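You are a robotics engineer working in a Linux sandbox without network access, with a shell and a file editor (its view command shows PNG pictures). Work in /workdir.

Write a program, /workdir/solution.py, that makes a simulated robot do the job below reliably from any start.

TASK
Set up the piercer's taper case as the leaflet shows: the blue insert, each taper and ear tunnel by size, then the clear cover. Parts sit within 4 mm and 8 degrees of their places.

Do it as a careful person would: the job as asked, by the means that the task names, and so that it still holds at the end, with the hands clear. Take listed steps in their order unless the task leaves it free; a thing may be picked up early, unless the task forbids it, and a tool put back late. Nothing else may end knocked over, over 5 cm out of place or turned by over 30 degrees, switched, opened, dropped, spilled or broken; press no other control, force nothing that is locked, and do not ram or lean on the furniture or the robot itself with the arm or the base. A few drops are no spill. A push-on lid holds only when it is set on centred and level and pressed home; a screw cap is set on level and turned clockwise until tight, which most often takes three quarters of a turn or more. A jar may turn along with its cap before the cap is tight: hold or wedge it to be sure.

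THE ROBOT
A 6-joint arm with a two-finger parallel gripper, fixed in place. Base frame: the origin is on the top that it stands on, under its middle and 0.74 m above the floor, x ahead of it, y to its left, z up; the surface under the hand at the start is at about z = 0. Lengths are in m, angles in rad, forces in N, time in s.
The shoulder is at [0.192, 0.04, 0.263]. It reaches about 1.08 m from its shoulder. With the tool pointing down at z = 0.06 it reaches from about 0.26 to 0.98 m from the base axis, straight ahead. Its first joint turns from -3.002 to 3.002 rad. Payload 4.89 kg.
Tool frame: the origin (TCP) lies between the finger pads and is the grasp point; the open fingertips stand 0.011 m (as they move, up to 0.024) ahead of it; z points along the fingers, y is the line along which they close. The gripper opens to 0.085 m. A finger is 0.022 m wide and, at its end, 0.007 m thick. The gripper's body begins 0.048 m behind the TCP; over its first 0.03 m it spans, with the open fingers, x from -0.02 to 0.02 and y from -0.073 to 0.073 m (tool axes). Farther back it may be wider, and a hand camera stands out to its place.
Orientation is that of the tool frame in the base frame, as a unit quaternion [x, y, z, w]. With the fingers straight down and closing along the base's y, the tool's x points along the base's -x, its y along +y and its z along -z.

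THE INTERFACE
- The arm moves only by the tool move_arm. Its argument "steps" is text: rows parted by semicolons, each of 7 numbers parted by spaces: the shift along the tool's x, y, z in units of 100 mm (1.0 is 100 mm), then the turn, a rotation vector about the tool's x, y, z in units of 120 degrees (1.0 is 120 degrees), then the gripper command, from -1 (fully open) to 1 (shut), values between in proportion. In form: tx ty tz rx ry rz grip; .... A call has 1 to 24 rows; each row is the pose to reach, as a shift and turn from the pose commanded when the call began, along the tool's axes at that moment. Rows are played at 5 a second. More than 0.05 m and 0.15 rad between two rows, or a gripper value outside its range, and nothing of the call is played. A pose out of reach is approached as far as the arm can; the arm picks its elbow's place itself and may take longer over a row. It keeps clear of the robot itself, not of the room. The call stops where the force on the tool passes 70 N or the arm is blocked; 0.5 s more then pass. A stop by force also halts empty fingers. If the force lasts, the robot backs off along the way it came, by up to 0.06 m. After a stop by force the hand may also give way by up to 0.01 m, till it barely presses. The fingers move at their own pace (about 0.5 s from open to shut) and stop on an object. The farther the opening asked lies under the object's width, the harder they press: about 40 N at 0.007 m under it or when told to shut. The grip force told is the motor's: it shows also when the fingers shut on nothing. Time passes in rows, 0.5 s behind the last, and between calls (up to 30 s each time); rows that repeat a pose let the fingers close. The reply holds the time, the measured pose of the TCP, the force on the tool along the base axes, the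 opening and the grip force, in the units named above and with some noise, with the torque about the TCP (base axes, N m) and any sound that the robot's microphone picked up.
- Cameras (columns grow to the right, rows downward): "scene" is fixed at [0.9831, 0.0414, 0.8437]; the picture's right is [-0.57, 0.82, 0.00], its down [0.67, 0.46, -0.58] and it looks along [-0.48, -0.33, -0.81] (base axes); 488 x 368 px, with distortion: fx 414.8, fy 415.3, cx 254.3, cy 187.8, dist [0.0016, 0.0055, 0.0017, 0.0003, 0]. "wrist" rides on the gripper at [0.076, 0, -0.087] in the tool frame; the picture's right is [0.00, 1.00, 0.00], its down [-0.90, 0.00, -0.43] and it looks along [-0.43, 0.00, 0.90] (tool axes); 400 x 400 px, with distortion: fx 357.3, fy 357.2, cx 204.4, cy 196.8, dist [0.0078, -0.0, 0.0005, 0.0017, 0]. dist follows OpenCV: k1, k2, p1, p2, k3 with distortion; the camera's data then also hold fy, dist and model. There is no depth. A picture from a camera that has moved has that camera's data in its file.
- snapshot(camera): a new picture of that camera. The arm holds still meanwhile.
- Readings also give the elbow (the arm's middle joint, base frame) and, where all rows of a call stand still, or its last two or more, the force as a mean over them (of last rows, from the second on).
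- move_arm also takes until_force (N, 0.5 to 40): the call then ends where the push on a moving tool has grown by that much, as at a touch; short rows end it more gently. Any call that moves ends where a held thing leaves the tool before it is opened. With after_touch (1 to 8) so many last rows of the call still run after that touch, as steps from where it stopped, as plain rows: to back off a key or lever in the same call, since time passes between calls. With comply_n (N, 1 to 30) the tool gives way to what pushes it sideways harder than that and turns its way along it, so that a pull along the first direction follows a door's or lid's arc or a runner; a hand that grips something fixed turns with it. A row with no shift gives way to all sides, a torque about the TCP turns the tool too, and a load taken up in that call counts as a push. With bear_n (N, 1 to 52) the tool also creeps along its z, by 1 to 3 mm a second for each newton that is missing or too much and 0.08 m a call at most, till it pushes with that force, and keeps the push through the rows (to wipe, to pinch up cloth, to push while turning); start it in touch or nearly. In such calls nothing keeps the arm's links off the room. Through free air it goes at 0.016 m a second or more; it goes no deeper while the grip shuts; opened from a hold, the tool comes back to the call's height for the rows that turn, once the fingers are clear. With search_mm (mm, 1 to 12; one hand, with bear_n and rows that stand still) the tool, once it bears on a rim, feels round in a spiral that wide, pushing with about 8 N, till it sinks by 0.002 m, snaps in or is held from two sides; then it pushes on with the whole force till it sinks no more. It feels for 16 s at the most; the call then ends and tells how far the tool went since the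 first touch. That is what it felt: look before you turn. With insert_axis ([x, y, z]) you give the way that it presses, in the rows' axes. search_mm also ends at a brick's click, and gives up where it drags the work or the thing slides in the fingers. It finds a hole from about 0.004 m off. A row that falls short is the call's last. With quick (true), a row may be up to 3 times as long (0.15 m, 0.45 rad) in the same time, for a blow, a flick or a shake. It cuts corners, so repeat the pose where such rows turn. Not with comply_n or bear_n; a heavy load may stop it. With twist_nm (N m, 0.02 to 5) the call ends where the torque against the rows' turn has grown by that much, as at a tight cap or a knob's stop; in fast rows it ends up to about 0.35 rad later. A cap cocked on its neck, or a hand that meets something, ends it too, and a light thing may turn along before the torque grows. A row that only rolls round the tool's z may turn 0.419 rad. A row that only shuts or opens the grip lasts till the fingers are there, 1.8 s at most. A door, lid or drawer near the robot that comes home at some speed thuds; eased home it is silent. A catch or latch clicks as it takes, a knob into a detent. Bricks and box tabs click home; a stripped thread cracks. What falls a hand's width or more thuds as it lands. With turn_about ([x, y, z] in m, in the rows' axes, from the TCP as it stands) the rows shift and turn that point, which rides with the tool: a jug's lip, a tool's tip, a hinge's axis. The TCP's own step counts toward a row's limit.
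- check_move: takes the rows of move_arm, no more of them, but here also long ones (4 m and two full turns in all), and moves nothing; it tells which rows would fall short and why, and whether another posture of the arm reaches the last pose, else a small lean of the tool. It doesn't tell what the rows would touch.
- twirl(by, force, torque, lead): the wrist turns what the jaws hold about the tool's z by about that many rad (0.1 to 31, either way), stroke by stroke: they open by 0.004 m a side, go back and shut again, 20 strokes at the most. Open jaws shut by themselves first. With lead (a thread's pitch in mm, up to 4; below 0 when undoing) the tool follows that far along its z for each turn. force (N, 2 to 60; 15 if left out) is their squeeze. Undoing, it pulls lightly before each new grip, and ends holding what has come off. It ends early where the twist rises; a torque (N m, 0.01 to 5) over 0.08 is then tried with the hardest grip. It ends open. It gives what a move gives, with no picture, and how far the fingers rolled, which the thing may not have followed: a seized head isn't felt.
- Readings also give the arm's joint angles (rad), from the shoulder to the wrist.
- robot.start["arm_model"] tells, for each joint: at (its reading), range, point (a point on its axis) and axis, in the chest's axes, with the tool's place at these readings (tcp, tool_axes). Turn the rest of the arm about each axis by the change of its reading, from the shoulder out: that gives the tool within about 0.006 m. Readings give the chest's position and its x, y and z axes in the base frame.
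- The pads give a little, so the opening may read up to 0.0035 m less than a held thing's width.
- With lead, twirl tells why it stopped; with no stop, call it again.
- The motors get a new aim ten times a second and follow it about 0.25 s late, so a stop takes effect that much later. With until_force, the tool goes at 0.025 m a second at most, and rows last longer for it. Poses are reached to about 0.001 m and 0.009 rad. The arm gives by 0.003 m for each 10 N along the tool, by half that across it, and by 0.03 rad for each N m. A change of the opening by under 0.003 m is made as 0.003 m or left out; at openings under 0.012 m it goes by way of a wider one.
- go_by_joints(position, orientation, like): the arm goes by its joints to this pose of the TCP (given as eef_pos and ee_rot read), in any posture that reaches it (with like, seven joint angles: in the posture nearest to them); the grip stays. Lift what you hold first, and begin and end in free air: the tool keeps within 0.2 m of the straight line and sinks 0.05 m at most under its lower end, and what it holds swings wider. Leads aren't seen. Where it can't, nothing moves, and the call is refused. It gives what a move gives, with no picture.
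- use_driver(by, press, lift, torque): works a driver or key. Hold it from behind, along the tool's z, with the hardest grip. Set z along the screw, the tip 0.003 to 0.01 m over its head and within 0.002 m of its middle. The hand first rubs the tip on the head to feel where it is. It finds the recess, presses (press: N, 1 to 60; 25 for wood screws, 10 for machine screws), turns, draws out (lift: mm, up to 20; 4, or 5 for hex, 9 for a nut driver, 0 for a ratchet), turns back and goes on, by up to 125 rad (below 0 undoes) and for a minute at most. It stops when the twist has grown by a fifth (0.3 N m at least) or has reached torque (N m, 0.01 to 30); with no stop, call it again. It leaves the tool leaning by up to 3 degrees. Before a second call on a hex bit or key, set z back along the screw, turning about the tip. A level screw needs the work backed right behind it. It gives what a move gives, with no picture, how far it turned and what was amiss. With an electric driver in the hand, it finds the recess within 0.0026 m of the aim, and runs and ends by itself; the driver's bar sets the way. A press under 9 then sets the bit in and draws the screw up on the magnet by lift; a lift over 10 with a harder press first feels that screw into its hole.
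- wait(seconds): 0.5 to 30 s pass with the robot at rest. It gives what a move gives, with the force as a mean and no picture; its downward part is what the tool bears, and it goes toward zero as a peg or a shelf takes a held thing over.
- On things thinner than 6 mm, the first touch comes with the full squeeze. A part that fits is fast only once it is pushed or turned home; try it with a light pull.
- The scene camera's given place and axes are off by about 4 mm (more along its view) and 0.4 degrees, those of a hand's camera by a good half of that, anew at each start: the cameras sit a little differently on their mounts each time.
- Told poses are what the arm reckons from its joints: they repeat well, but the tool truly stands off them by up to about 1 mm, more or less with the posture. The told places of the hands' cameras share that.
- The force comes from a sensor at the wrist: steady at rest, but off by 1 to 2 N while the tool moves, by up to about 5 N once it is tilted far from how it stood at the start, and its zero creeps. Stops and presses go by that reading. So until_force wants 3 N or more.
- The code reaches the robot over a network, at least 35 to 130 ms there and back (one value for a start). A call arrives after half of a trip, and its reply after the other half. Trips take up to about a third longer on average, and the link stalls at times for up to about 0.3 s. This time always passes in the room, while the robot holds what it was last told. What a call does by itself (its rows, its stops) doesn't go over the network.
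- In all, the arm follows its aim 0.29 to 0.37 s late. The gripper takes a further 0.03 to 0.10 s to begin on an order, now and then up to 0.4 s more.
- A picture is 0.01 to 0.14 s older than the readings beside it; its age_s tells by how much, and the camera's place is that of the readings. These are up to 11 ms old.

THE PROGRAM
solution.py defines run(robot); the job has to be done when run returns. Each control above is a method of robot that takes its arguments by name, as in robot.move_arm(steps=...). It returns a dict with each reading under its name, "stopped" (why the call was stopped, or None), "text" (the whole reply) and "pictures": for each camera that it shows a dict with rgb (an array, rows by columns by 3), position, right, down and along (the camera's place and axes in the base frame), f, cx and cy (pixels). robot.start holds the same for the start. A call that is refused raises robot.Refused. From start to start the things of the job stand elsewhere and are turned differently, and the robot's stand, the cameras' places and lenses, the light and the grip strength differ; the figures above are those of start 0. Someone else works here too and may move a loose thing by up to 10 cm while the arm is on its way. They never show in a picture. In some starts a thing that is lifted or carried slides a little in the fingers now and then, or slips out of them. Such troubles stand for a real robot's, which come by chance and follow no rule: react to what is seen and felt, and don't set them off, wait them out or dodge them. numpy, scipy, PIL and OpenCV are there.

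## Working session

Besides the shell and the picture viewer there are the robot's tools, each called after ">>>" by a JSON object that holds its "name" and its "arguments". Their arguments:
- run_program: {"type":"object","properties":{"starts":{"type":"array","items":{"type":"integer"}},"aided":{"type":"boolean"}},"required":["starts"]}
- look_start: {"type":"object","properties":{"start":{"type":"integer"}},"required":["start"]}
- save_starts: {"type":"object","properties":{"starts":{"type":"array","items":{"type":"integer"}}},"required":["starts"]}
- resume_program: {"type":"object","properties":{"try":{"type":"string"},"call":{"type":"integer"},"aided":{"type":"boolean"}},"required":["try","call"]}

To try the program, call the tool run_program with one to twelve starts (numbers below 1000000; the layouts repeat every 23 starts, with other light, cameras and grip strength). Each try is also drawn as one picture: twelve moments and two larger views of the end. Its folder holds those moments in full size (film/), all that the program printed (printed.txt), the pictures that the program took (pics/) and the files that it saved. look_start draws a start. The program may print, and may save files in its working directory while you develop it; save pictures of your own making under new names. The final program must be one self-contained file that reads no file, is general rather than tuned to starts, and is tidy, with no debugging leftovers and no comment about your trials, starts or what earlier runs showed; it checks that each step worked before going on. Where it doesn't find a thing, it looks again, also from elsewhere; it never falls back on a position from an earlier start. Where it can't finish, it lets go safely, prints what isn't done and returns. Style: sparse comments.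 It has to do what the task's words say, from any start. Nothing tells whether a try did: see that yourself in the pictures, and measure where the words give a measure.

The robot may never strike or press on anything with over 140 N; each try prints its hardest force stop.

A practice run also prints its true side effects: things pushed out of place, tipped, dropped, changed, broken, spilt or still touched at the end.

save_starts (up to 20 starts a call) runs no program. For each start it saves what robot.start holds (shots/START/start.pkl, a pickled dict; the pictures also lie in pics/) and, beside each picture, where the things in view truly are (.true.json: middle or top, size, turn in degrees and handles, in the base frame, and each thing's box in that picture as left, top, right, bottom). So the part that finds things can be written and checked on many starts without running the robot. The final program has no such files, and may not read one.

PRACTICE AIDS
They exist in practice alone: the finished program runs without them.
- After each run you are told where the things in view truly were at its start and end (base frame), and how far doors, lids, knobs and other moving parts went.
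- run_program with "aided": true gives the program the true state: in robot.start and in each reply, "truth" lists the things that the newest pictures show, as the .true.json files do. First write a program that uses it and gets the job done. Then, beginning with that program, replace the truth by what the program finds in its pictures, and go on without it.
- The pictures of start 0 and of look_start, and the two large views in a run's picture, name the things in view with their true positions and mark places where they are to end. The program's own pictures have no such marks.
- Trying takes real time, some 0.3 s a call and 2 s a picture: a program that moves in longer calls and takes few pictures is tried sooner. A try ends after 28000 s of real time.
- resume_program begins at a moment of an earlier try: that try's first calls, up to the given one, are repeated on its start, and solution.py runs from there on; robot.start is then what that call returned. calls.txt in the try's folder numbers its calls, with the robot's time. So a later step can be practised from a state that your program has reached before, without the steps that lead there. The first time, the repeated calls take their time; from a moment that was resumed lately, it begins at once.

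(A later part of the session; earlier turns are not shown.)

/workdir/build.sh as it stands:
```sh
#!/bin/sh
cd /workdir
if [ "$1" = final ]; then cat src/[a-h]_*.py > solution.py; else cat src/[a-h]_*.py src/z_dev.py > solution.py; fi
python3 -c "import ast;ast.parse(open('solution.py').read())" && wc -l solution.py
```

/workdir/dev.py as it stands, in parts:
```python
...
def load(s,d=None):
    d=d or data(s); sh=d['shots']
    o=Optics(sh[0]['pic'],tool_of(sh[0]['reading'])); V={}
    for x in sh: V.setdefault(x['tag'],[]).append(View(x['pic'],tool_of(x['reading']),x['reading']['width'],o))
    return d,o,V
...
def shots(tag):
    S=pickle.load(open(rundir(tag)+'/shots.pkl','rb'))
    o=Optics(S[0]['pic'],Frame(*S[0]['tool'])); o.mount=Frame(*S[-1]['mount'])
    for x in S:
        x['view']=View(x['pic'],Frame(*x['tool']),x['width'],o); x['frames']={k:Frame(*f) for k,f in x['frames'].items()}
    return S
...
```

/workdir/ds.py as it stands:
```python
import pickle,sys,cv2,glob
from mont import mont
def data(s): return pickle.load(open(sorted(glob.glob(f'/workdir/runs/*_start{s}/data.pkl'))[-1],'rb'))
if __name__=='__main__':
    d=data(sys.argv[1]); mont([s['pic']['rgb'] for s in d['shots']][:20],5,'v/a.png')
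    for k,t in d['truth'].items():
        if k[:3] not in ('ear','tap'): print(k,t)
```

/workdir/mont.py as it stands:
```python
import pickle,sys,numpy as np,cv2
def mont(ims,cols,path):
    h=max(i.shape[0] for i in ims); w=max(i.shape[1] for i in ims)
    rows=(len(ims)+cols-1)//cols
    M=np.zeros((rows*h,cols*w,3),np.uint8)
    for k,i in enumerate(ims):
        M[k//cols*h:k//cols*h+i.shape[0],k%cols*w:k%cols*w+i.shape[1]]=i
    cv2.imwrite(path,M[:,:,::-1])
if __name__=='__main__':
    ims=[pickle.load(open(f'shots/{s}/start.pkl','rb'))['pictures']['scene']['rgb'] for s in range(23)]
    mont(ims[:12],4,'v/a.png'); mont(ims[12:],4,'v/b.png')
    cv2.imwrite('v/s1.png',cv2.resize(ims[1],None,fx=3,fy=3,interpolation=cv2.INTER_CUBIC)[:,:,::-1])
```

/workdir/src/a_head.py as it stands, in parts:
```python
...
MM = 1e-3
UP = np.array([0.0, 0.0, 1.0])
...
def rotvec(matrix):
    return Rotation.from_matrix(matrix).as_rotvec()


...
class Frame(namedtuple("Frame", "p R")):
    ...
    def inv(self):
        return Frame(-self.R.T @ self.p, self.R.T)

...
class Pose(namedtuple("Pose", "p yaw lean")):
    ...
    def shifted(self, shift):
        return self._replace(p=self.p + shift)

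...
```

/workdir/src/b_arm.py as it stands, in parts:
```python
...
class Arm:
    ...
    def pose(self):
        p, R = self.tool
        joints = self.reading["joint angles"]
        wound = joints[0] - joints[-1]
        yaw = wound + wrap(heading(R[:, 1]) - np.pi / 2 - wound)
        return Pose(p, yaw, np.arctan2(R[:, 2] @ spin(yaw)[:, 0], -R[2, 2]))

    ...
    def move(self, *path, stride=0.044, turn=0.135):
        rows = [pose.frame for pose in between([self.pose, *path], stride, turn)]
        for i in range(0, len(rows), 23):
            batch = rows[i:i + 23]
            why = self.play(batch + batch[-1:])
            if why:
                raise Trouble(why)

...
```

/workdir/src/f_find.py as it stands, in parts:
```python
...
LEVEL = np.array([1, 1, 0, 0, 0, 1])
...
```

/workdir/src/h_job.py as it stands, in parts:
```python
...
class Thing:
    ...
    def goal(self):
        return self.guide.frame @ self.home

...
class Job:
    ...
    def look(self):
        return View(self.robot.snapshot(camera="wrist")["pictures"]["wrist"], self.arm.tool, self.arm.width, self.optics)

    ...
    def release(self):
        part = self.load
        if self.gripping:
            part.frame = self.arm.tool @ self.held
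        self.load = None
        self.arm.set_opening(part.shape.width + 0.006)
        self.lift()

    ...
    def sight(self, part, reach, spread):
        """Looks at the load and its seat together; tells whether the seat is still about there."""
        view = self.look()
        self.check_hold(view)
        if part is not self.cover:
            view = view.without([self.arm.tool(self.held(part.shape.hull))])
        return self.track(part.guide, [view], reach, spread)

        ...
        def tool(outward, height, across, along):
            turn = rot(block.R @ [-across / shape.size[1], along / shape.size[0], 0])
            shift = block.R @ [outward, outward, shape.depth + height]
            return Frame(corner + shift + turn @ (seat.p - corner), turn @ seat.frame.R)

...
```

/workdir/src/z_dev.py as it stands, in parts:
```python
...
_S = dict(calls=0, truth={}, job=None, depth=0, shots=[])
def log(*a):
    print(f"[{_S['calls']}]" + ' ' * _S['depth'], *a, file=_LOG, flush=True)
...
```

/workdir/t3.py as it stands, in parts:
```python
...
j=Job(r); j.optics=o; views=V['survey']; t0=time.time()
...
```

View /workdir/m.png

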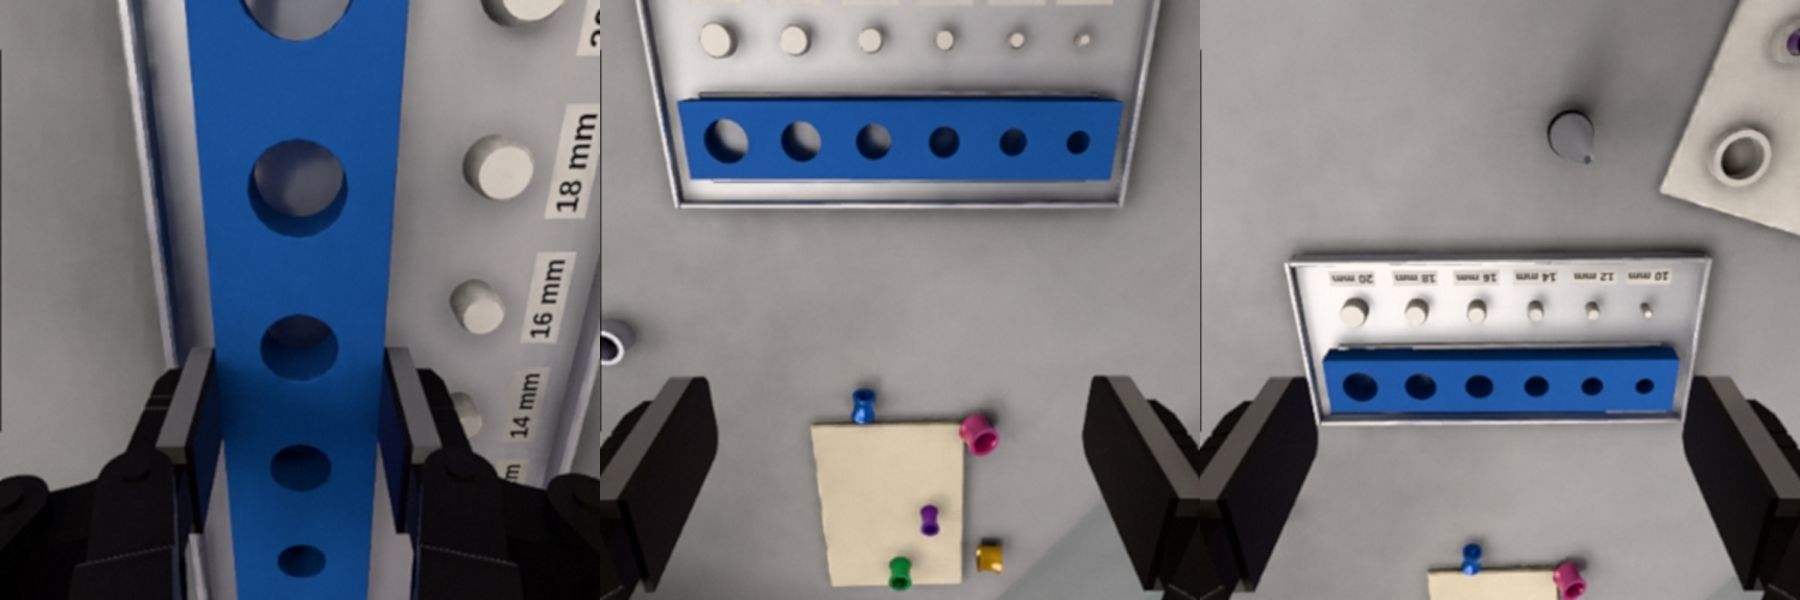

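```bash
cd /workdir && cat > t10.py <<'E'
from dev import *
for s in (0,1,2,9):
    X=shots(f'012_start{s}')
    for x in X:
        if 50<=x['call']<=95: print(s,x['call'],{k:v for k,v in x['truth']['insert'].items() if k in('centre','yaw','tilt','foot_top_z','size')},x['truth']['case']['centre'],x['truth']['case']['foot_top_z'])
E
python3 t10.py; ls runs/007_start0; cat runs/007_start0/solution.py | tail -60
```

```text
0 52 {'centre': [0.565, -0.227, 0.135], 'size': [0.214, 0.038, 0.015], 'yaw': 174.0, 'tilt': 0, 'foot_top_z': [0.128, 0.143]} [0.568, -0.205, 0.007] [0.0, 0.014]
0 54 {'centre': [0.565, -0.227, 0.052], 'size': [0.214, 0.038, 0.015], 'yaw': 174.0, 'tilt': 0, 'foot_top_z': [0.044, 0.059]} [0.568, -0.205, 0.007] [0.0, 0.014]
0 56 {'centre': [0.565, -0.227, 0.023], 'size': [0.214, 0.038, 0.015], 'yaw': 174.0, 'tilt': 0, 'foot_top_z': [0.016, 0.031]} [0.568, -0.205, 0.007] [0.0, 0.014]
0 66 {'centre': [0.564, -0.227, 0.014], 'size': [0.214, 0.038, 0.015], 'yaw': 174.0, 'tilt': 0, 'foot_top_z': [0.006, 0.022]} [0.566, -0.205, 0.007] [0.0, 0.014]
0 68 {'centre': [0.564, -0.227, 0.014], 'size': [0.214, 0.038, 0.015], 'yaw': 174.0, 'tilt': 0, 'foot_top_z': [0.006, 0.022]} [0.566, -0.205, 0.007] [0.0, 0.014]
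0 70 {'centre': [0.564, -0.227, 0.014], 'size': [0.214, 0.038, 0.015], 'yaw': 174.0, 'tilt': 0, 'foot_top_z': [0.006, 0.022]} [0.566, -0.205, 0.007] [0.0, 0.014]
0 72 {'centre': [0.564, -0.227, 0.014], 'size': [0.214, 0.038, 0.015], 'yaw': 174.0, 'tilt': 0, 'foot_top_z': [0.006, 0.022]} [0.566, -0.205, 0.007] [0.0, 0.014]
0 75 {'centre': [0.564, -0.227, 0.014], 'size': [0.214, 0.038, 0.015], 'yaw': 174.0, 'tilt': 0, 'foot_top_z': [0.006, 0.022]} [0.566, -0.205, 0.007] [0.0, 0.014]
0 81 {'centre': [0.564, -0.227, 0.014], 'size': [0.214, 0.038, 0.015], 'yaw': 174.0, 'tilt': 0, 'foot_top_z': [0.006, 0.022]} [0.566, -0.205, 0.007] [0.0, 0.014]
0 83 {'centre': [0.564, -0.227, 0.014], 'size': [0.214, 0.038, 0.015], 'yaw': 174.0, 'tilt': 0, 'foot_top_z': [0.006, 0.022]} [0.566, -0.205, 0.007] [0.0, 0.014]
0 85 {'centre': [0.564, -0.227, 0.014], 'size': [0.214, 0.038, 0.015], 'yaw': 174.0, 'tilt': 0, 'foot_top_z': [0.006, 0.022]} [0.566, -0.205, 0.007] [0.0, 0.014]
0 91 {'centre': [0.564, -0.227, 0.014], 'size': [0.214, 0.038, 0.015], 'yaw': 174.0, 'tilt': 0, 'foot_top_z': [0.006, 0.022]} [0.566, -0.205, 0.007] [0.0, 0.014]
0 93 {'centre': [0.564, -0.227, 0.014], 'size': [0.214, 0.038, 0.015], 'yaw': 174.0, 'tilt': 0, 'foot_top_z': [0.006, 0.022]} [0.566, -0.205, 0.007] [0.0, 0.014]
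0 95 {'centre': [0.564, -0.227, 0.014], 'size': [0.214, 0.038, 0.015], 'yaw': 174.0, 'tilt': 0, 'foot_top_z': [0.006, 0.022]} [0.566, -0.205, 0.007] [0.0, 0.014]
1 52 {'centre': [0.588, -0.066, 0.135], 'size': [0.214, 0.038, 0.015], 'yaw': 108.0, 'tilt': 0, 'foot_top_z': [0.128, 0.143]} [0.609, -0.06, 0.007] [0.0, 0.014]
1 54 {'centre': [0.587, -0.066, 0.052], 'size': [0.214, 0.038, 0.015], 'yaw': 108.0, 'tilt': 0, 'foot_top_z': [0.045, 0.06]} [0.609, -0.06, 0.007] [0.0, 0.014]
1 56 {'centre': [0.588, -0.066, 0.023], 'size': [0.214, 0.038, 0.015], 'yaw': 108.0, 'tilt': 0, 'foot_top_z': [0.015, 0.03]} [0.609, -0.06, 0.007] [0.0, 0.014]
1 66 {'centre': [0.588, -0.066, 0.014], 'size': [0.214, 0.038, 0.015], 'yaw': 108.0, 'tilt': 0, 'foot_top_z': [0.006, 0.022]} [0.608, -0.058, 0.007] [0.0, 0.014]
1 68 {'centre': [0.588, -0.066, 0.014], 'size': [0.214, 0.038, 0.015], 'yaw': 108.0, 'tilt': 0, 'foot_top_z': [0.006, 0.022]} [0.608, -0.058, 0.007] [0.0, 0.014]
1 70 {'centre': [0.588, -0.066, 0.014], 'size': [0.214, 0.038, 0.015], 'yaw': 108.0, 'tilt': 0, 'foot_top_z': [0.006, 0.022]} [0.608, -0.058, 0.007] [0.0, 0.014]
1 72 {'centre': [0.588, -0.066, 0.014], 'size': [0.214, 0.038, 0.015], 'yaw': 108.0, 'tilt': 0, 'foot_top_z': [0.006, 0.022]} [0.608, -0.058, 0.007] [0.0, 0.014]
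1 75 {'centre': [0.588, -0.066, 0.014], 'size': [0.214, 0.038, 0.015], 'yaw': 108.0, 'tilt': 0, 'foot_top_z': [0.006, 0.022]} [0.608, -0.058, 0.007] [0.0, 0.014]
1 81 {'centre': [0.588, -0.066, 0.014], 'size': [0.214, 0.038, 0.015], 'yaw': 108.0, 'tilt': 0, 'foot_top_z': [0.006, 0.022]} [0.608, -0.058, 0.007] [0.0, 0.014]
1 83 {'centre': [0.588, -0.066, 0.014], 'size': [0.214, 0.038, 0.015], 'yaw': 108.0, 'tilt': 0, 'foot_top_z': [0.006, 0.022]} [0.608, -0.058, 0.007] [0.0, 0.014]
1 85 {'centre': [0.588, -0.066, 0.014], 'size': [0.214, 0.038, 0.015], 'yaw': 108.0, 'tilt': 0, 'foot_top_z': [0.006, 0.022]} [0.608, -0.058, 0.007] [0.0, 0.014]
1 91 {'centre': [0.588, -0.066, 0.014], 'size': [0.214, 0.038, 0.015], 'yaw': 108.0, 'tilt': 0, 'foot_top_z': [0.006, 0.022]} [0.608, -0.058, 0.007] [0.0, 0.014]
1 93 {'centre': [0.588, -0.066, 0.014], 'size': [0.214, 0.038, 0.015], 'yaw': 108.0, 'tilt': 0, 'foot_top_z': [0.006, 0.022]} [0.608, -0.058, 0.007] [0.0, 0.014]
1 95 {'centre': [0.588, -0.066, 0.014], 'size': [0.214, 0.038, 0.015], 'yaw': 108.0, 'tilt': 0, 'foot_top_z': [0.006, 0.022]} [0.608, -0.058, 0.007] [0.0, 0.014]
2 52 {'centre': [0.692, -0.22, 0.137], 'size': [0.214, 0.038, 0.015], 'yaw': -180.0, 'tilt': 0, 'foot_top_z': [0.129, 0.145]} [0.692, -0.198, 0.007] [0.0, 0.014]
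2 54 {'centre': [0.691, -0.221, 0.052], 'size': [0.214, 0.038, 0.015], 'yaw': -180.0, 'tilt': 0, 'foot_top_z': [0.044, 0.06]} [0.692, -0.198, 0.007] [0.0, 0.014]
2 56 {'centre': [0.691, -0.219, 0.023], 'size': [0.214, 0.038, 0.015], 'yaw': -180.0, 'tilt': 0, 'foot_top_z': [0.014, 0.031]} [0.692, -0.198, 0.007] [0.0, 0.014]
2 66 {'centre': [0.691, -0.22, 0.014], 'size': [0.214, 0.038, 0.015], 'yaw': -180.0, 'tilt': 0, 'foot_top_z': [0.006, 0.022]} [0.69, -0.198, 0.007] [0.0, 0.014]
2 68 {'centre': [0.691, -0.22, 0.014], 'size': [0.214, 0.038, 0.015], 'yaw': -180.0, 'tilt': 0, 'foot_top_z': [0.006, 0.022]} [0.69, -0.198, 0.007] [0.0, 0.014]
2 70 {'centre': [0.691, -0.22, 0.014], 'size': [0.214, 0.038, 0.015], 'yaw': -180.0, 'tilt': 0, 'foot_top_z': [0.006, 0.022]} [0.69, -0.198, 0.007] [0.0, 0.014]
2 72 {'centre': [0.691, -0.22, 0.014], 'size': [0.214, 0.038, 0.015], 'yaw': -180.0, 'tilt': 0, 'foot_top_z': [0.006, 0.022]} [0.69, -0.198, 0.007] [0.0, 0.014]
2 75 {'centre': [0.691, -0.22, 0.014], 'size': [0.214, 0.038, 0.015], 'yaw': -180.0, 'tilt': 0, 'foot_top_z': [0.006, 0.022]} [0.69, -0.198, 0.007] [0.0, 0.014]
2 81 {'centre': [0.691, -0.22, 0.014], 'size': [0.214, 0.038, 0.015], 'yaw': -180.0, 'tilt': 0, 'foot_top_z': [0.006, 0.022]} [0.69, -0.198, 0.007] [0.0, 0.014]
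2 83 {'centre': [0.691, -0.22, 0.014], 'size': [0.214, 0.038, 0.015], 'yaw': -180.0, 'tilt': 0, 'foot_top_z': [0.006, 0.022]} [0.69, -0.198, 0.007] [0.0, 0.014]
2 85 {'centre': [0.691, -0.22, 0.014], 'size': [0.214, 0.038, 0.015], 'yaw': -180.0, 'tilt': 0, 'foot_top_z': [0.006, 0.022]} [0.69, -0.198, 0.007] [0.0, 0.014]
2 91 {'centre': [0.691, -0.22, 0.014], 'size': [0.214, 0.038, 0.015], 'yaw': -180.0, 'tilt': 0, 'foot_top_z': [0.006, 0.021]} [0.69, -0.198, 0.007] [0.0, 0.014]
2 93 {'centre': [0.691, -0.22, 0.014], 'size': [0.214, 0.038, 0.015], 'yaw': -180.0, 'tilt': 0, 'foot_top_z': [0.006, 0.021]} [0.69, -0.198, 0.007] [0.0, 0.014]
2 95 {'centre': [0.691, -0.22, 0.014], 'size': [0.214, 0.038, 0.015], 'yaw': -180.0, 'tilt': 0, 'foot_top_z': [0.006, 0.021]} [0.69, -0.198, 0.007] [0.0, 0.014]
9 51 {'centre': [0.624, -0.187, 0.135], 'size': [0.214, 0.038, 0.015], 'yaw': 62.0, 'tilt': 0, 'foot_top_z': [0.127, 0.143]} [0.643, -0.197, 0.007] [0.0, 0.014]
9 53 {'centre': [0.624, -0.186, 0.052], 'size': [0.214, 0.038, 0.015], 'yaw': 62.0, 'tilt': 0, 'foot_top_z': [0.044, 0.06]} [0.643, -0.197, 0.007] [0.0, 0.014]
9 55 {'centre': [0.624, -0.186, 0.023], 'size': [0.214, 0.038, 0.015], 'yaw': 62.0, 'tilt': 0, 'foot_top_z': [0.015, 0.031]} [0.643, -0.197, 0.007] [0.0, 0.014]
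9 65 {'centre': [0.624, -0.186, 0.013], 'size': [0.214, 0.038, 0.015], 'yaw': 62.0, 'tilt': 0, 'foot_top_z': [0.005, 0.021]} [0.643, -0.196, 0.007] [0.0, 0.014]
9 67 {'centre': [0.624, -0.186, 0.013], 'size': [0.214, 0.038, 0.015], 'yaw': 62.0, 'tilt': 0, 'foot_top_z': [0.005, 0.021]} [0.643, -0.196, 0.007] [0.0, 0.014]
9 69 {'centre': [0.624, -0.186, 0.013], 'size': [0.214, 0.038, 0.015], 'yaw': 62.0, 'tilt': 0, 'foot_top_z': [0.005, 0.021]} [0.643, -0.196, 0.007] [0.0, 0.014]
9 71 {'centre': [0.624, -0.186, 0.013], 'size': [0.214, 0.038, 0.015], 'yaw': 62.0, 'tilt': 0, 'foot_top_z': [0.005, 0.021]} [0.643, -0.196, 0.007] [0.0, 0.014]
9 74 {'centre': [0.624, -0.186, 0.013], 'size': [0.214, 0.038, 0.015], 'yaw': 62.0, 'tilt': 0, 'foot_top_z': [0.005, 0.021]} [0.643, -0.196, 0.007] [0.0, 0.014]
9 80 {'centre': [0.624, -0.186, 0.013], 'size': [0.214, 0.038, 0.015], 'yaw': 62.0, 'tilt': 0, 'foot_top_z': [0.005, 0.021]} [0.643, -0.196, 0.007] [0.0, 0.014]
9 82 {'centre': [0.624, -0.186, 0.013], 'size': [0.214, 0.038, 0.015], 'yaw': 62.0, 'tilt': 0, 'foot_top_z': [0.005, 0.021]} [0.643, -0.196, 0.007] [0.0, 0.014]
9 84 {'centre': [0.624, -0.186, 0.013], 'size': [0.214, 0.038, 0.015], 'yaw': 62.0, 'tilt': 0, 'foot_top_z': [0.005, 0.021]} [0.643, -0.196, 0.007] [0.0, 0.014]
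9 90 {'centre': [0.624, -0.186, 0.013], 'size': [0.214, 0.038, 0.015], 'yaw': 62.0, 'tilt': 0, 'foot_top_z': [0.005, 0.021]} [0.643, -0.196, 0.007] [0.0, 0.014]
9 92 {'centre': [0.624, -0.186, 0.013], 'size': [0.214, 0.038, 0.015], 'yaw': 62.0, 'tilt': 0, 'foot_top_z': [0.005, 0.021]} [0.643, -0.196, 0.007] [0.0, 0.014]
9 94 {'centre': [0.624, -0.186, 0.013], 'size': [0.214, 0.038, 0.015], 'yaw': 62.0, 'tilt': 0, 'foot_top_z': [0.005, 0.021]} [0.643, -0.196, 0.007] [0.0, 0.014]
calls.txt
data.pkl
film
film.png
log.txt
pics
printed.txt
solution.py
        return not self.play(rows + rows[-1:], until_force=force)

    def set_opening(self, opening):
        self.opening = opening
        self.play([self.pose] * 3)


def run(robot):
    a = Arm(robot); shots = []
    def st(tag):
        r = a.reading
        log(tag, 'err', (a.tool.p - a.pose.p) * 1e3, 'z', round(a.tool.p[2]*1e3,1), 'w', r['width'], r['grasp_force'], r['contact_force'], r['wrist_torque'], (r['stopped'] or '')[:60], [k for k in r if 'sound' in k or 'heard' in k])
    def snap(tag):
        r = robot.snapshot(camera='wrist')
        shots.append(dict(tag=tag, pic=r['pictures']['wrist'], reading={k: v for k, v in a.reading.items() if k not in ('pictures', 'truth')}, truth=r.get('truth')))
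        pickle.dump(dict(shots=shots, truth={}), open('data.pkl', 'wb'))
    def P(x, y, z, yaw, lean=0.): return Pose(np.array([x, y, z]), yaw, lean)
    def pick(pose, w, tag, sq=0.007, z=0.17, extra=0.012):
        a.opening = w + extra
        a.move(a.pose.raised(z), pose.raised(z), pose.shifted([0, 0, 0.03])); st(tag + ' over')
        t = a.feel(pose.shifted(a.pose.p - a.tool.p), 5); st(f'{tag} down {t}'); snap(tag + ' open')
        a.set_opening(w - sq); st(tag + ' shut'); snap(tag + ' shut')
        a.move(a.pose.raised(z), stride=0.02); st(tag + ' lifted'); snap(tag + ' lifted')
    def put(pose, w, hover, tag, z=0.17):
        a.move(pose.raised(z), pose.shifted([0, 0, hover + 0.004])); st(tag + ' over')
        a.move(pose.shifted([0, 0, hover]).shifted(a.pose.p - a.tool.p), stride=0.002); st(tag + ' hover'); snap(tag + ' hover')
        t = a.feel(a.pose.shifted([0, 0, -hover - 0.003]), 4, 0.0015); st(f'{tag} down {t} want {pose.p*1e3} at {a.tool.p*1e3}')
        if a.tool.p[2] > pose.p[2] + 0.003:
            a.play([a.pose] * 3, bear_n=8, search_mm=2); log(a.reading['text']); a.resync(); st(tag + f' searched {a.tool.p*1e3}')
        snap(tag + ' in')
        a.set_opening(w + 0.005); st(tag + ' open')
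        a.move(a.pose.raised(z), stride=0.03)
    a.move(a.pose.raised(0.3), P(0.45, -0.3, 0.3, 0), P(0.72, -0.1, 0.2, 0), P(0.72, -0.1, 0.12, 0))
    for k in range(8):
        a.move(a.pose.shifted([0, 0, -0.003])); st('dz3')
    for k in range(4):
        a.move(a.pose.shifted([0, 0, -0.0015])); st('dz1.5')
    for k in range(4):
        a.feel(a.pose.shifted([0, 0, -0.006]), 5, 0.0015); st('feel6')
    for k in range(5):
        a.move(a.pose.shifted([0, 0, 0.003]), a.pose.shifted([0.0003, 0, 0])); st('bob+x.3')
    case = Frame(np.array([0.5671, -0.2051, 0]), spin(np.radians(174.33))); cy = np.radians(174.33 - 180)
    X = np.array([-88, -56, -22, 13, 49, 86]) * MM
    pick(P(0.5533, -0.3311, 0.0065 + fingertip(0.038), np.radians(-6.53)), 0.038, 'insert', 0.003)
    put(Pose(case([0, 0.022, 0.0105 + fingertip(0.038)]), cy, 0.), 0.038, 0.012, 'insert')
    for i, x, y, z, yaw in ((0, 0.8255, -0.278, 0.006, 0.785), (1, 0.7695, -0.336, 0.006, -0.785), (5, 0.6063, -0.085, 0, 0)):
        w = 0.0118 + 0.002 * i
        pick(P(x, y, z + 0.018 + 0.024, yaw), w, f'taper{i}', z=0.17)
        put(Pose(case([X[i], 0.022, 0.004 + 0.018 + 0.024]), cy, 0.), w, 0.017, f'taper{i}')
    for i, x, y, z, yaw in ((0, 0.316, -0.253, 0.006, -1.57), (4, 0.3975, -0.136, 0, -0.5), (5, 0.4305, -0.056, 0, -0.5)):
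        w = 0.0136 + 0.002 * i
        pick(P(x, y, z + 0.002 + 0.024, yaw), w, f'tunnel{i}', z=0.14)
        put(Pose(case([X[i], -0.024, 0.004 + 0.002 + 0.024]), cy - np.pi / 2, 0.), w, 0.012, f'tunnel{i}', z=0.14)
    a.opening = 0.085
    a.move(a.pose.raised(0.25), P(0.269, -0.28, 0.25, -np.pi / 2), P(0.269, -0.27, 0.16, -np.pi / 2, 0.5)); snap('coverside')
    a.move(P(0.269, -0.33, 0.2, -np.pi / 2), P(0.269, -0.367, 0.2, 0)); snap('covertop')
    pick(P(0.269, -0.367, 0.1035 + 0.024, np.radians(-1)), 0.012, 'cover', z=0.26, extra=0.03)
    log(robot.wait(seconds=1)['contact_force'])
    a.move(Pose(case([0, 0, 0.26]), cy, 0.)); snap('cover high')
    put(Pose(case([0, 0, 0.004 + 0.1035 + 0.024]), cy, 0.), 0.03, 0.013, 'cover', z=0.26); snap('end')
```

```bash
cd /workdir && grep -n -i -A3 "insert" runs/007_start0/log.txt | cut -c1-300 | head -50; cat body.py; python3 - <<'E'
import pickle
d=pickle.load(open('/workdir/runs/007_start0/data.pkl','rb'))
for x in d['shots'][:12]:
    print(x['tag'],[ (t['name'],t['centre'],t['foot_top_z'],t['tilt'],t['yaw']) for t in x['truth'] if t['name'] in('taper insert','taper case')])
E
```

```text
22:insert over err [ 0.3  0.2 -0.5] z 58.5 w 0.0501 0.1 [0.1, -0.4, 0.2] [0.06, 0.0, 0.01]  []
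23:insert down False err [0.1 0.  0.2] z 29.6 w 0.0501 0.0 [0.6, 0.0, 0.2] [0.0, 0.07, 0.0]  []
24:insert shut err [0.  0.  0.2] z 29.6 w 0.038 19.9 [0.1, 0.2, 0.5] [-0.03, 0.01, 0.0]  []
25:insert lifted err [ 0.1 -0.2 -0.1] z 169.9 w 0.038 20.0 [0.6, 0.1, -1.7] [-0.02, 0.08, -0.01]  []
26:insert over err [ 0.3  0.2 -0.4] z 48.6 w 0.038 19.8 [0.1, -0.3, -1.3] [0.04, 0.02, 0.0]  []
27:insert hover err [ 0.  -0.1 -0.3] z 45.0 w 0.038 19.3 [0.5, 0.2, -1.2] [-0.05, 0.07, 0.01]  []
28:insert down True want [ 564.9 -227.    33. ] at [ 564.5 -227.4   37.1] err [-0.2 -0.2  0. ] z 37.1 w 0.038 19.4 [0.7, -0.2, 0.8] [0.04, 0.1, 0.03] stopped in row 8: the force on the tool changed by as much a []
29-time: 68.5
30-eef_pos: [0.5649, -0.2276, 0.0313]
31-ee_rot: [0.065, 0.998, 0.0, 0.001]
--
43:insert searched [ 564.9 -227.6   31.3] err [0. 0. 0.] z 31.3 w 0.038 19.8 [1.6, -2.6, 7.6] [0.05, 0.21, 0.3]  []
44:insert open err [-0.7  0.7 -0.9] z 30.4 w 0.0428 1.4 [1.9, -2.3, 4.7] [-0.02, 0.13, -0.01]  []
45-taper0 over err [-1.3  2.1 -3.6] z 74.4 w 0.0237 0.0 [0.5, -0.1, 0.7] [0.0, 0.05, -0.01]  []
46-taper0 down False err [-1.4  1.6 -4. ] z 47.6 w 0.0237 0.1 [0.4, -0.2, 0.6] [0.03, 0.04, 0.01]  []
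47-taper0 shut err [-1.4  1.6 -3.9] z 47.7 w 0.0116 28.6 [0.4, -0.1, 0.3] [0.02, 0.05, 0.0]  []
part=j.insert; shape=part.shape; yaw=a.pose.yaw
def hold(view):
    tool=a.tool
    fit = refine(shape, tool @ j.held, [view], (1, 0.5, 0.2, 0.3, 1, 1), tool.R, reaches=(3, 2, 1.5, 1.5))
    j.held = tool.inv() @ fit.frame
    log('held',j.held.p*1e3,rotvec(j.held.R@gripped(shape,j.held).R.T)*1e3,np.degrees(upright_lean(shape,j.held)),fit.quality)
j.check_hold=hold
def seat(h=0): return setting(shape,j.held,part.goal,yaw).shifted(h*UP)
def rel():
    own=part.goal.inv()@a.tool@j.held; return f'rel {own.p*1e3} mrad {rotvec(own.R)*1e3}'
for h in (.12,.04,.011,.009):
    a.move(seat(h)); j.sight(part,2*MM,LEVEL*(1,1,0,0,0,.3)); log(rel())
for dx,dy in ((0,0),(0,0),(0,-.5),(0,-1),(0,.5),(.5,0),(-.5,0),(1,0),(-1,0),(0,-1.5)):
    aside=part.goal.R@[dx,dy,0]*MM
    a.move(seat(.008).shifted(aside)); log(dx,dy,'above',rel())
    a.feel(seat().shifted(aside),4,.001); log('   ',rel())
insert open [('taper case', [0.568, -0.205, 0.007], [0.0, 0.014], 0, 174.0), ('taper insert', [0.553, -0.331, 0.008], [0.0, 0.015], 0, 173.0)]
insert shut [('taper case', [0.568, -0.205, 0.007], [0.0, 0.014], 0, 174.0), ('taper insert', [0.553, -0.331, 0.008], [0.0, 0.015], 0, 173.0)]
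insert lifted [('taper case', [0.568, -0.205, 0.007], [0.0, 0.014], 0, 174.0), ('taper insert', [0.553, -0.331, 0.148], [0.14, 0.155], 0, 173.0)]
insert hover [('taper case', [0.568, -0.205, 0.007], [0.0, 0.014], 0, 174.0), ('taper insert', [0.565, -0.227, 0.023], [0.015, 0.031], 0, 174.0)]
insert in [('taper case', [0.567, -0.206, 0.007], [0.0, 0.014], 0, 173.0), ('taper insert', [0.564, -0.228, 0.012], [0.004, 0.019], 0, 173.0)]
taper0 open [('taper case', [0.567, -0.206, 0.007], [0.0, 0.014], 0, 173.0), ('taper insert', [0.564, -0.228, 0.012], [0.004, 0.019], 0, 173.0)]
taper0 shut [('taper case', [0.567, -0.206, 0.007], [0.0, 0.014], 0, 173.0), ('taper insert', [0.564, -0.228, 0.012], [0.004, 0.019], 0, 173.0)]
taper0 lifted [('taper case', [0.567, -0.206, 0.007], [0.0, 0.014], 0, 173.0), ('taper insert', [0.564, -0.228, 0.012], [0.004, 0.019], 0, 173.0)]
taper0 hover [('taper case', [0.567, -0.206, 0.007], [0.0, 0.014], 0, 173.0), ('taper insert', [0.564, -0.228, 0.012], [0.004, 0.019], 0, 173.0)]
taper0 in [('taper case', [0.567, -0.205, 0.007], [0.0, 0.014], 0, 173.0), ('taper insert', [0.564, -0.227, 0.012], [0.004, 0.019], 0, 173.0)]
taper1 open [('taper case', [0.567, -0.205, 0.007], [0.0, 0.014], 0, 173.0), ('taper insert', [0.564, -0.227, 0.012], [0.004, 0.019], 0, 173.0)]
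taper1 shut [('taper case', [0.567, -0.205, 0.007], [0.0, 0.014], 0, 173.0), ('taper insert', [0.564, -0.227, 0.012], [0.004, 0.019], 0, 173.0)]
```

```bash
cd /workdir && cat > body.py <<'E'
part=j.insert; shape=part.shape; yaw=a.pose.yaw
j.sight(part,2*MM,LEVEL*(1,1,0,0,0,.3))
def st(tag):
    j.look(); t=_S['truth']; r=robot.wait(seconds=0.5)
    own=part.goal.inv()@a.tool@j.held
    log(tag,f'rel {own.p*1e3} mrad {rotvec(own.R)*1e3}','F',r['contact_force'],'T',r['wrist_torque'],t['insert']['centre'],t['insert']['foot_top_z'],t['case']['centre'])
seat=j.seat(yaw)
for h in (8,6,5,4,3,2,1,0,-1,-2,-3,-4,-5):
    a.move(seat.shifted(h*MM*UP)); st(h)
a.move(seat.shifted(0*UP)); st('back')
j.release(); st('released')
E
python3 mkresume.py 012_start1 56 body.py
```

```text
1459 solution.py
resume 012_start1 at 55
```

>>> {"name": "resume_program", "arguments": {"try": "012_start1", "call": 55, "aided": true}}

```text
start 1: the program ran to its end; ended at 155 s after 47 calls; force stops 0; side effects: none; picture: runs/013_start1/film.png
truly, at the start (base frame, m): taper case middle [0.609, -0.06, 0.007], turned 108.0 degrees; taper insert middle [0.621, -0.286, 0.008], turned -169.0 degrees; taper middle [0.812, -0.14, 0.041], turned -179.0 degrees; ear tunnel middle [0.341, -0.169, 0.014], turned -160.0 degrees; taper middle [0.758, -0.199, 0.042], turned -179.0 degrees; ear tunnel middle [0.419, -0.096, 0.007], turned 103.0 degrees; taper middle [0.869, -0.196, 0.044], turned -179.0 degrees; ear tunnel middle [0.282, -0.166, 0.014], turned 156.0 degrees; taper middle [0.868, -0.138, 0.045], turned -179.0 degrees; ear tunnel middle [0.313, -0.227, 0.009], turned -168.0 degrees; taper middle [0.814, -0.198, 0.047], turned -179.0 degrees; ear tunnel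 middle [0.422, -0.175, 0.011], turned -67.0 degrees; taper middle [0.742, -0.052, 0.042], turned -178.0 degrees; ear tunnel middle [0.417, 0.065, 0.008], turned 105.0 degrees; case cover middle [0.332, -0.328, 0.058], turned 166.0 degrees
truly, at the end (base frame, m): taper case middle [0.609, -0.06, 0.007], turned 108.0 degrees; taper insert middle [0.589, -0.066, 0.012], turned 108.0 degrees; taper middle [0.812, -0.14, 0.041], turned -179.0 degrees; taper middle [0.758, -0.199, 0.042], turned -179.0 degrees; taper middle [0.869, -0.196, 0.044], turned -179.0 degrees; taper middle [0.868, -0.138, 0.045], turned -179.0 degrees; taper middle [0.814, -0.198, 0.047], turned -179.0 degrees; taper middle [0.742, -0.052, 0.042], turned -178.0 degrees; ear tunnel middle [0.417, 0.065, 0.008], turned 105.0 degrees; case cover middle [0.332, -0.328, 0.058], turned 166.0 degrees; drying rack middle [0.813, -0.169, 0.009], turned -179.0 degrees; drip board middle [0.332, -0.144, 0.003], turned -160.0 degrees; leaflet middle [0.721, -0.467, 0.133], turned 178.0 degrees
```

```bash
cd /workdir && cat runs/013_start1/log.txt | cut -c1-220
```

```text
[56] hold q 0.80 [-0.3 -0.  29.7] lean -0.1 w 38.0 (588.5,-67.0,22.2) yaw 108.4 tilt 0.1 err [ 0.5 -1.  -0.8] true yaw 108.0 tilt 0
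[56] track case True q 0.77 (609.5,-60.0,7.0) yaw 108.4 tilt 0.0 err [ 0.5 -0.  -0. ] true yaw 108.0 tilt 0
[59] 8 rel [ 0.5 -0.4  8.5] mrad [0.  2.4 0.5] F [0.4, -1.3, -0.7] T [0.21, 0.03, 0.02] [0.588, -0.065, 0.02] [0.013, 0.028] [0.609, -0.06, 0.007]
[62] 6 rel [-0.2  0.3  5.9] mrad [0.  2.4 0.5] F [0.9, -0.6, -1.0] T [0.11, 0.11, 0.01] [0.588, -0.066, 0.018] [0.01, 0.025] [0.609, -0.06, 0.007]
[65] 5 rel [-0.1  0.   5. ] mrad [0.  2.4 0.5] F [0.3, -1.4, -0.9] T [0.22, 0.03, 0.02] [0.588, -0.066, 0.017] [0.009, 0.025] [0.609, -0.06, 0.007]
[68] 4 rel [-0.2  0.5  3.4] mrad [0.  2.4 0.5] F [0.9, -1.4, -1.4] T [0.24, 0.11, 0.0] [0.588, -0.066, 0.015] [0.008, 0.023] [0.609, -0.06, 0.007]
[71] 3 rel [ 0.1 -0.6  2.9] mrad [ 7.5 -4.5  0.5] F [-1.1, -2.2, -1.5] T [0.26, 0.13, 0.05] [0.589, -0.066, 0.015] [0.007, 0.023] [0.609, -0.06, 0.007]
[74] 2 rel [0.1 0.2 2.8] mrad [-4.1 -5.5 -0.7] F [-0.6, -0.3, -0.2] T [-0.17, 0.05, 0.02] [0.588, -0.066, 0.015] [0.006, 0.023] [0.609, -0.06, 0.007]
[77] 1 rel [0.  0.2 2.8] mrad [-5.3 -3.9  0.5] F [-0.5, -1.6, 2.0] T [0.47, 0.14, 0.04] [0.588, -0.066, 0.014] [0.006, 0.023] [0.609, -0.06, 0.007]
[80] 0 rel [-0.2 -0.6  1.3] mrad [ 3.2  4.7 -0.7] F [-1.2, -1.5, 8.6] T [0.35, 0.25, 0.18] [0.589, -0.066, 0.013] [0.006, 0.021] [0.609, -0.06, 0.007]
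[83] -1 rel [-0.2 -0.6  1.3] mrad [ 3.2  4.7 -0.7] F [-0.6, -1.8, 12.7] T [0.33, 0.22, 0.13] [0.589, -0.066, 0.013] [0.006, 0.021] [0.609, -0.06, 0.007]
[86] -2 rel [-0.4 -0.7  0.3] mrad [-6.   0.5  0.5] F [-0.5, -0.7, 18.7] T [0.17, 0.28, 0.11] [0.589, -0.066, 0.012] [0.004, 0.02] [0.609, -0.06, 0.007]
[89] -3 rel [-0.4 -0.8 -0.5] mrad [-1.2  4.   0.5] F [-1.6, 0.1, 25.9] T [0.02, 0.28, -0.02] [0.589, -0.066, 0.012] [0.004, 0.019] [0.609, -0.06, 0.007]
[92] -4 rel [-0.3 -0.8 -0.6] mrad [-2.8  2.9  0.5] F [-0.6, 2.6, 34.3] T [0.12, 0.3, -0.01] [0.589, -0.066, 0.012] [0.004, 0.019] [0.609, -0.06, 0.007]
[95] -5 rel [-0.2 -0.8 -0.8] mrad [-2.5 -4.4  2.1] F [-0.6, 2.4, 43.8] T [0.24, 0.17, 0.0] [0.589, -0.066, 0.012] [0.004, 0.019] [0.609, -0.06, 0.007]
[98] back rel [-0.2 -0.7 -0.9] mrad [-0.9 -3.2  2.1] F [2.2, 1.6, 40.3] T [0.33, 0.24, -0.06] [0.589, -0.066, 0.012] [0.004, 0.019] [0.609, -0.06, 0.007]
[99] opening 44.0 -> 44.4 0.1
[100] released
[102] released rel [ 1.8  2.6 98.5] mrad [13.5 -2.7 -7.9] F [0.9, -1.2, -0.6] T [0.18, 0.09, 0.0] [0.589, -0.066, 0.012] [0.004, 0.019] [0.609, -0.06, 0.007]
[102] end 153.9 cpu=1
```

```bash
cd /workdir && grep -v "^\[[0-9]*\] *\(hold\|track\)" runs/011_start0/log.txt | cut -c1-200 | head -60; grep -i "cover" runs/007_start0/log.txt | cut -c1-260; grep -n -i "feel\|rel " runs/010_start0/log.txt | cut -c1-200 | head -20;  sed -n '/place insert/,/seated insert/p' runs/009_start0/log.txt | cut -c1-200 | head -30
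```

```text
[75] held [-1.1  0.2 30.5] [ 0.3  0.  -4.6] 0.25712008625674143 0.6549925108213682
[75] rel [ -0.5  -1.5 119.5] mrad [ 6.1 -0.2  5.1]
[77] held [-1.1  0.1 30.6] [ 0.3  0.  -5.3] 0.3341814947914831 0.7191547290698902
[77] rel [ 0.4  0.5 40.1] mrad [ 4.2 -3.7 -3.8]
[79] held [-1.   0.1 30.6] [ 0.2  0.  -4. ] 0.2446950476970107 0.821742042335304
[79] rel [-0.2 -0.3 10.5] mrad [-4.1  3.5  5.5]
[81] held [-1.   0.1 30.5] [ 0.2  0.  -5. ] 0.19333902882931764 0.822542262721706
[81] rel [-0.2 -0.3  9.3] mrad [-4.1  2.4 -2.5]
[82] 0 0 above rel [-0.1 -0.2  7.9] mrad [ 4.2 -3.2 -0.5]
[83] feel True off [-0.4 -0.4  2.4] mrad [ 2.4 11.3  2.5] F [0.9, 0.1, 1.7] T [-0.01, -0.14, 0.06]
[83]     rel [0.7 0.5 2.4] mrad [  2.6 -11.3  -2.5]
[84] 0 0 above rel [-0.  -0.6  8. ] mrad [-1.7 -5.5 -2.5]
[85] feel True off [0.4 0.1 2.2] mrad [3.9 1.2 2.5] F [-0.7, 0.8, 1.5] T [0.03, 0.08, -0.01]
[85]     rel [-0.4 -0.   2.2] mrad [ 4.1 -1.2 -2.5]
[86] 0 -0.5 above rel [ 0.7 -0.2  7.9] mrad [-2.2  6.5  5.5]
[87] feel True off [-0.  -0.1  1.9] mrad [ 5.8 -0.9 -1.5] F [-0.7, -0.3, 0.1] T [-0.09, -0.28, 0.09]
[87]     rel [-0.  -0.2  1.9] mrad [6.  0.9 1.5]
[88] 0 -1 above rel [ 0.2 -0.6  8.4] mrad [-1.7 -5.5 -2.5]
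[89] feel True off [0.2 0.3 2.2] mrad [ 1.7 -2.7 -1.5] F [0.5, -0.6, 0.3] T [0.07, 0.1, -0.01]
[89]     rel [-0.3 -1.3  2.2] mrad [1.9 2.7 1.5]
[90] 0 0.5 above rel [-0.2  0.2  7.7] mrad [2.  0.7 1.5]
[91] feel True off [-0.1  0.   2.1] mrad [ 1.8 -0.7 -1.5] F [0.8, 0.0, 1.0] T [0.19, 0.38, 0.0]
[91]     rel [0.1 0.5 2.1] mrad [2.  0.7 1.5]
[92] 0.5 0 above rel [0.7 0.2 7.7] mrad [2.  0.7 1.5]
[93] feel True off [0.4 0.1 2.2] mrad [ 4.   3.2 -1.5] F [0.3, 0.3, 1.4] T [0.05, 0.22, -0.09]
[93]     rel [0.2 0.  2.2] mrad [ 4.2 -3.2  1.5]
[94] -0.5 0 above rel [ 0.4 -0.1  7.9] mrad [-2.1  2.5  1.5]
[95] feel True off [ 0.1 -0.3  5.9] mrad [ 5.8 -0.9 -1.5] F [0.1, 0.0, -1.3] T [0.0, 0.0, -0.02]
[95]     rel [-0.7  0.5  5.9] mrad [6.  0.9 1.5]
[96] 1 0 above rel [1.2 0.3 7.9] mrad [ 0.2 -3.4  1.5]
[97] feel True off [0.3 0.  2.4] mrad [ 4.5 13.1  0.5] F [0.5, 0.2, 0.5] T [0.03, 0.11, -0.03]
[97]     rel [1.1 0.1 2.4] mrad [  4.7 -13.2  -0.5]
[98] -1 0 above rel [-0.1  0.1  7.7] mrad [-3.7 -5.6 -0.5]
[99] feel True off [0.2 0.  2.5] mrad [-0.3 -2.6  0.5] F [-0.2, 0.4, 0.1] T [-0.15, -0.25, 0.02]
[99]     rel [-1.3 -0.1  2.5] mrad [-0.1  2.6 -0.5]
[100] 0 -1.5 above rel [ 0.1 -1.8  8. ] mrad [-0.1  2.6 -0.5]
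[101] feel True off [ 0.3 -0.2  4.6] mrad [-0.5 -6.6 -1.5] F [0.0, -0.3, 1.3] T [0.06, -0.11, 0.0]
[101]     rel [-0.5 -1.4  4.6] mrad [-0.2  6.6  1.5]
[101] end 187.2 cpu=1
cover over err [ 1.9 -3.6 -2.2] z 155.3 w 0.0416 0.1 [0.7, 0.2, 0.3] [-0.02, 0.11, 0.01]  []
cover down False err [ 1.9 -3.6 -2.2] z 127.5 w 0.0416 0.1 [0.4, -0.2, 0.5] [0.04, 0.06, 0.01]  []
cover shut err [ 1.9 -3.6 -2. ] z 127.7 w 0.016 39.9 [1.2, 1.2, 3.1] [0.14, 0.47, -0.12]  []
cover lifted err [ 2.1 -4.2 -1.6] z 258.4 w 0.016 39.9 [0.1, 0.0, -3.3] [-0.01, 0.0, -0.01]  []
cover over err [-0.6  0.6 -0. ] z 148.5 w 0.016 39.6 [0.1, 0.4, -3.0] [-0.07, 0.02, 0.02]  []
cover hover err [-0.6  0.2  0.1] z 144.6 w 0.016 39.7 [0.1, -0.2, -2.8] [0.01, 0.01, -0.01]  []
cover down True want [ 567.1 -205.1  131.5] at [ 567.1 -205.3  139.8] err [-0.6  0.4  0. ] z 139.8 w 0.016 40.4 [-0.1, 0.1, -1.3] [-0.03, 0.18, -0.03] stopped in row 7: the force on the tool changed by as much a []
cover searched [ 566.4 -203.4  136.1] err [0. 0. 0.] z 136.1 w 0.016 39.8 [-4.0, -4.5, 5.6] [-0.06, -0.36, 0.1]  []
cover open err [ 0.3  1.9 -2.9] z 133.2 w 0.0356 0.0 [0.2, -0.3, 0.4] [0.04, 0.01, 0.0]  []
49:[66]   feel False off [-0.8  0.2  0.5] F [0.3, -0.6, 0.5] T [0.08, 0.03, -0.01]
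60:[76]   feel True off [0.2 0.5 3.3] F [0.3, -0.7, 0.5] T [0.02, 0.02, -0.15]
62:[78]   feel True off [0.3 0.2 3.5] F [0.2, 0.4, 2.1] T [0.14, 0.35, -0.01]
64:[80]   feel True off [ 0.1 -0.7  2.6] F [0.6, -0.4, 2.0] T [0.02, 0.29, 0.03]
66:[82]   feel True off [0.6 0.2 4.9] F [-0.3, 0.1, 1.8] T [0.08, 0.08, 0.0]
68:[84]   feel True off [-0.1 -0.1  2.9] F [0.3, -0.3, 0.2] T [-0.06, -0.2, 0.01]
70:[86]   feel True off [ 0.4 -0.6  3.6] F [0.7, -0.1, -0.7] T [0.02, 0.09, -0.02]
72:[88]   feel True off [0.1 0.2 2.5] F [-0.2, -0.1, 0.6] T [0.02, -0.1, 0.0]
74:[90]   feel True off [-0.2 -0.2  5. ] F [-0.1, -0.2, -1.0] T [0.01, 0.0, 0.01]
76:[92]   feel True off [ 0.4 -0.1  2.3] F [0.4, 0.3, 0.6] T [-0.03, -0.03, -0.02]
87:[107]   feel False off [0.2 0.3 0. ] F [0.3, 0.4, 0.6] T [-0.06, 0.04, -0.01]
97:[117]   feel False off [ 0.9 -0.   0.5] F [1.2, 0.0, 2.6] T [0.03, 0.03, 0.0]
108:[132]   feel False off [-0.1 -0.1  0.5] F [0.3, -0.5, 0.7] T [0.06, 0.04, 0.0]
118:[142]   feel False off [ 0.4 -0.1  0.3] F [0.1, -0.4, 0.9] T [0.05, 0.02, 0.01]
129:[157]   feel False off [-0.1 -0.7 -0.5] F [0.1, 0.0, 0.7] T [0.0, 0.0, 0.01]
139:[167]   feel False off [-0.2 -0.   0.3] F [0.5, 0.3, 1.9] T [-0.02, -0.05, 0.01]
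150:[182]   feel False off [-0.7  0.6  0.2] F [0.0, -0.1, 0.6] T [0.02, 0.0, 0.0]
160:[192]   feel False off [0.3 0.3 0.2] F [-0.3, -0.1, 1.0] T [0.04, -0.03, 0.02]
```

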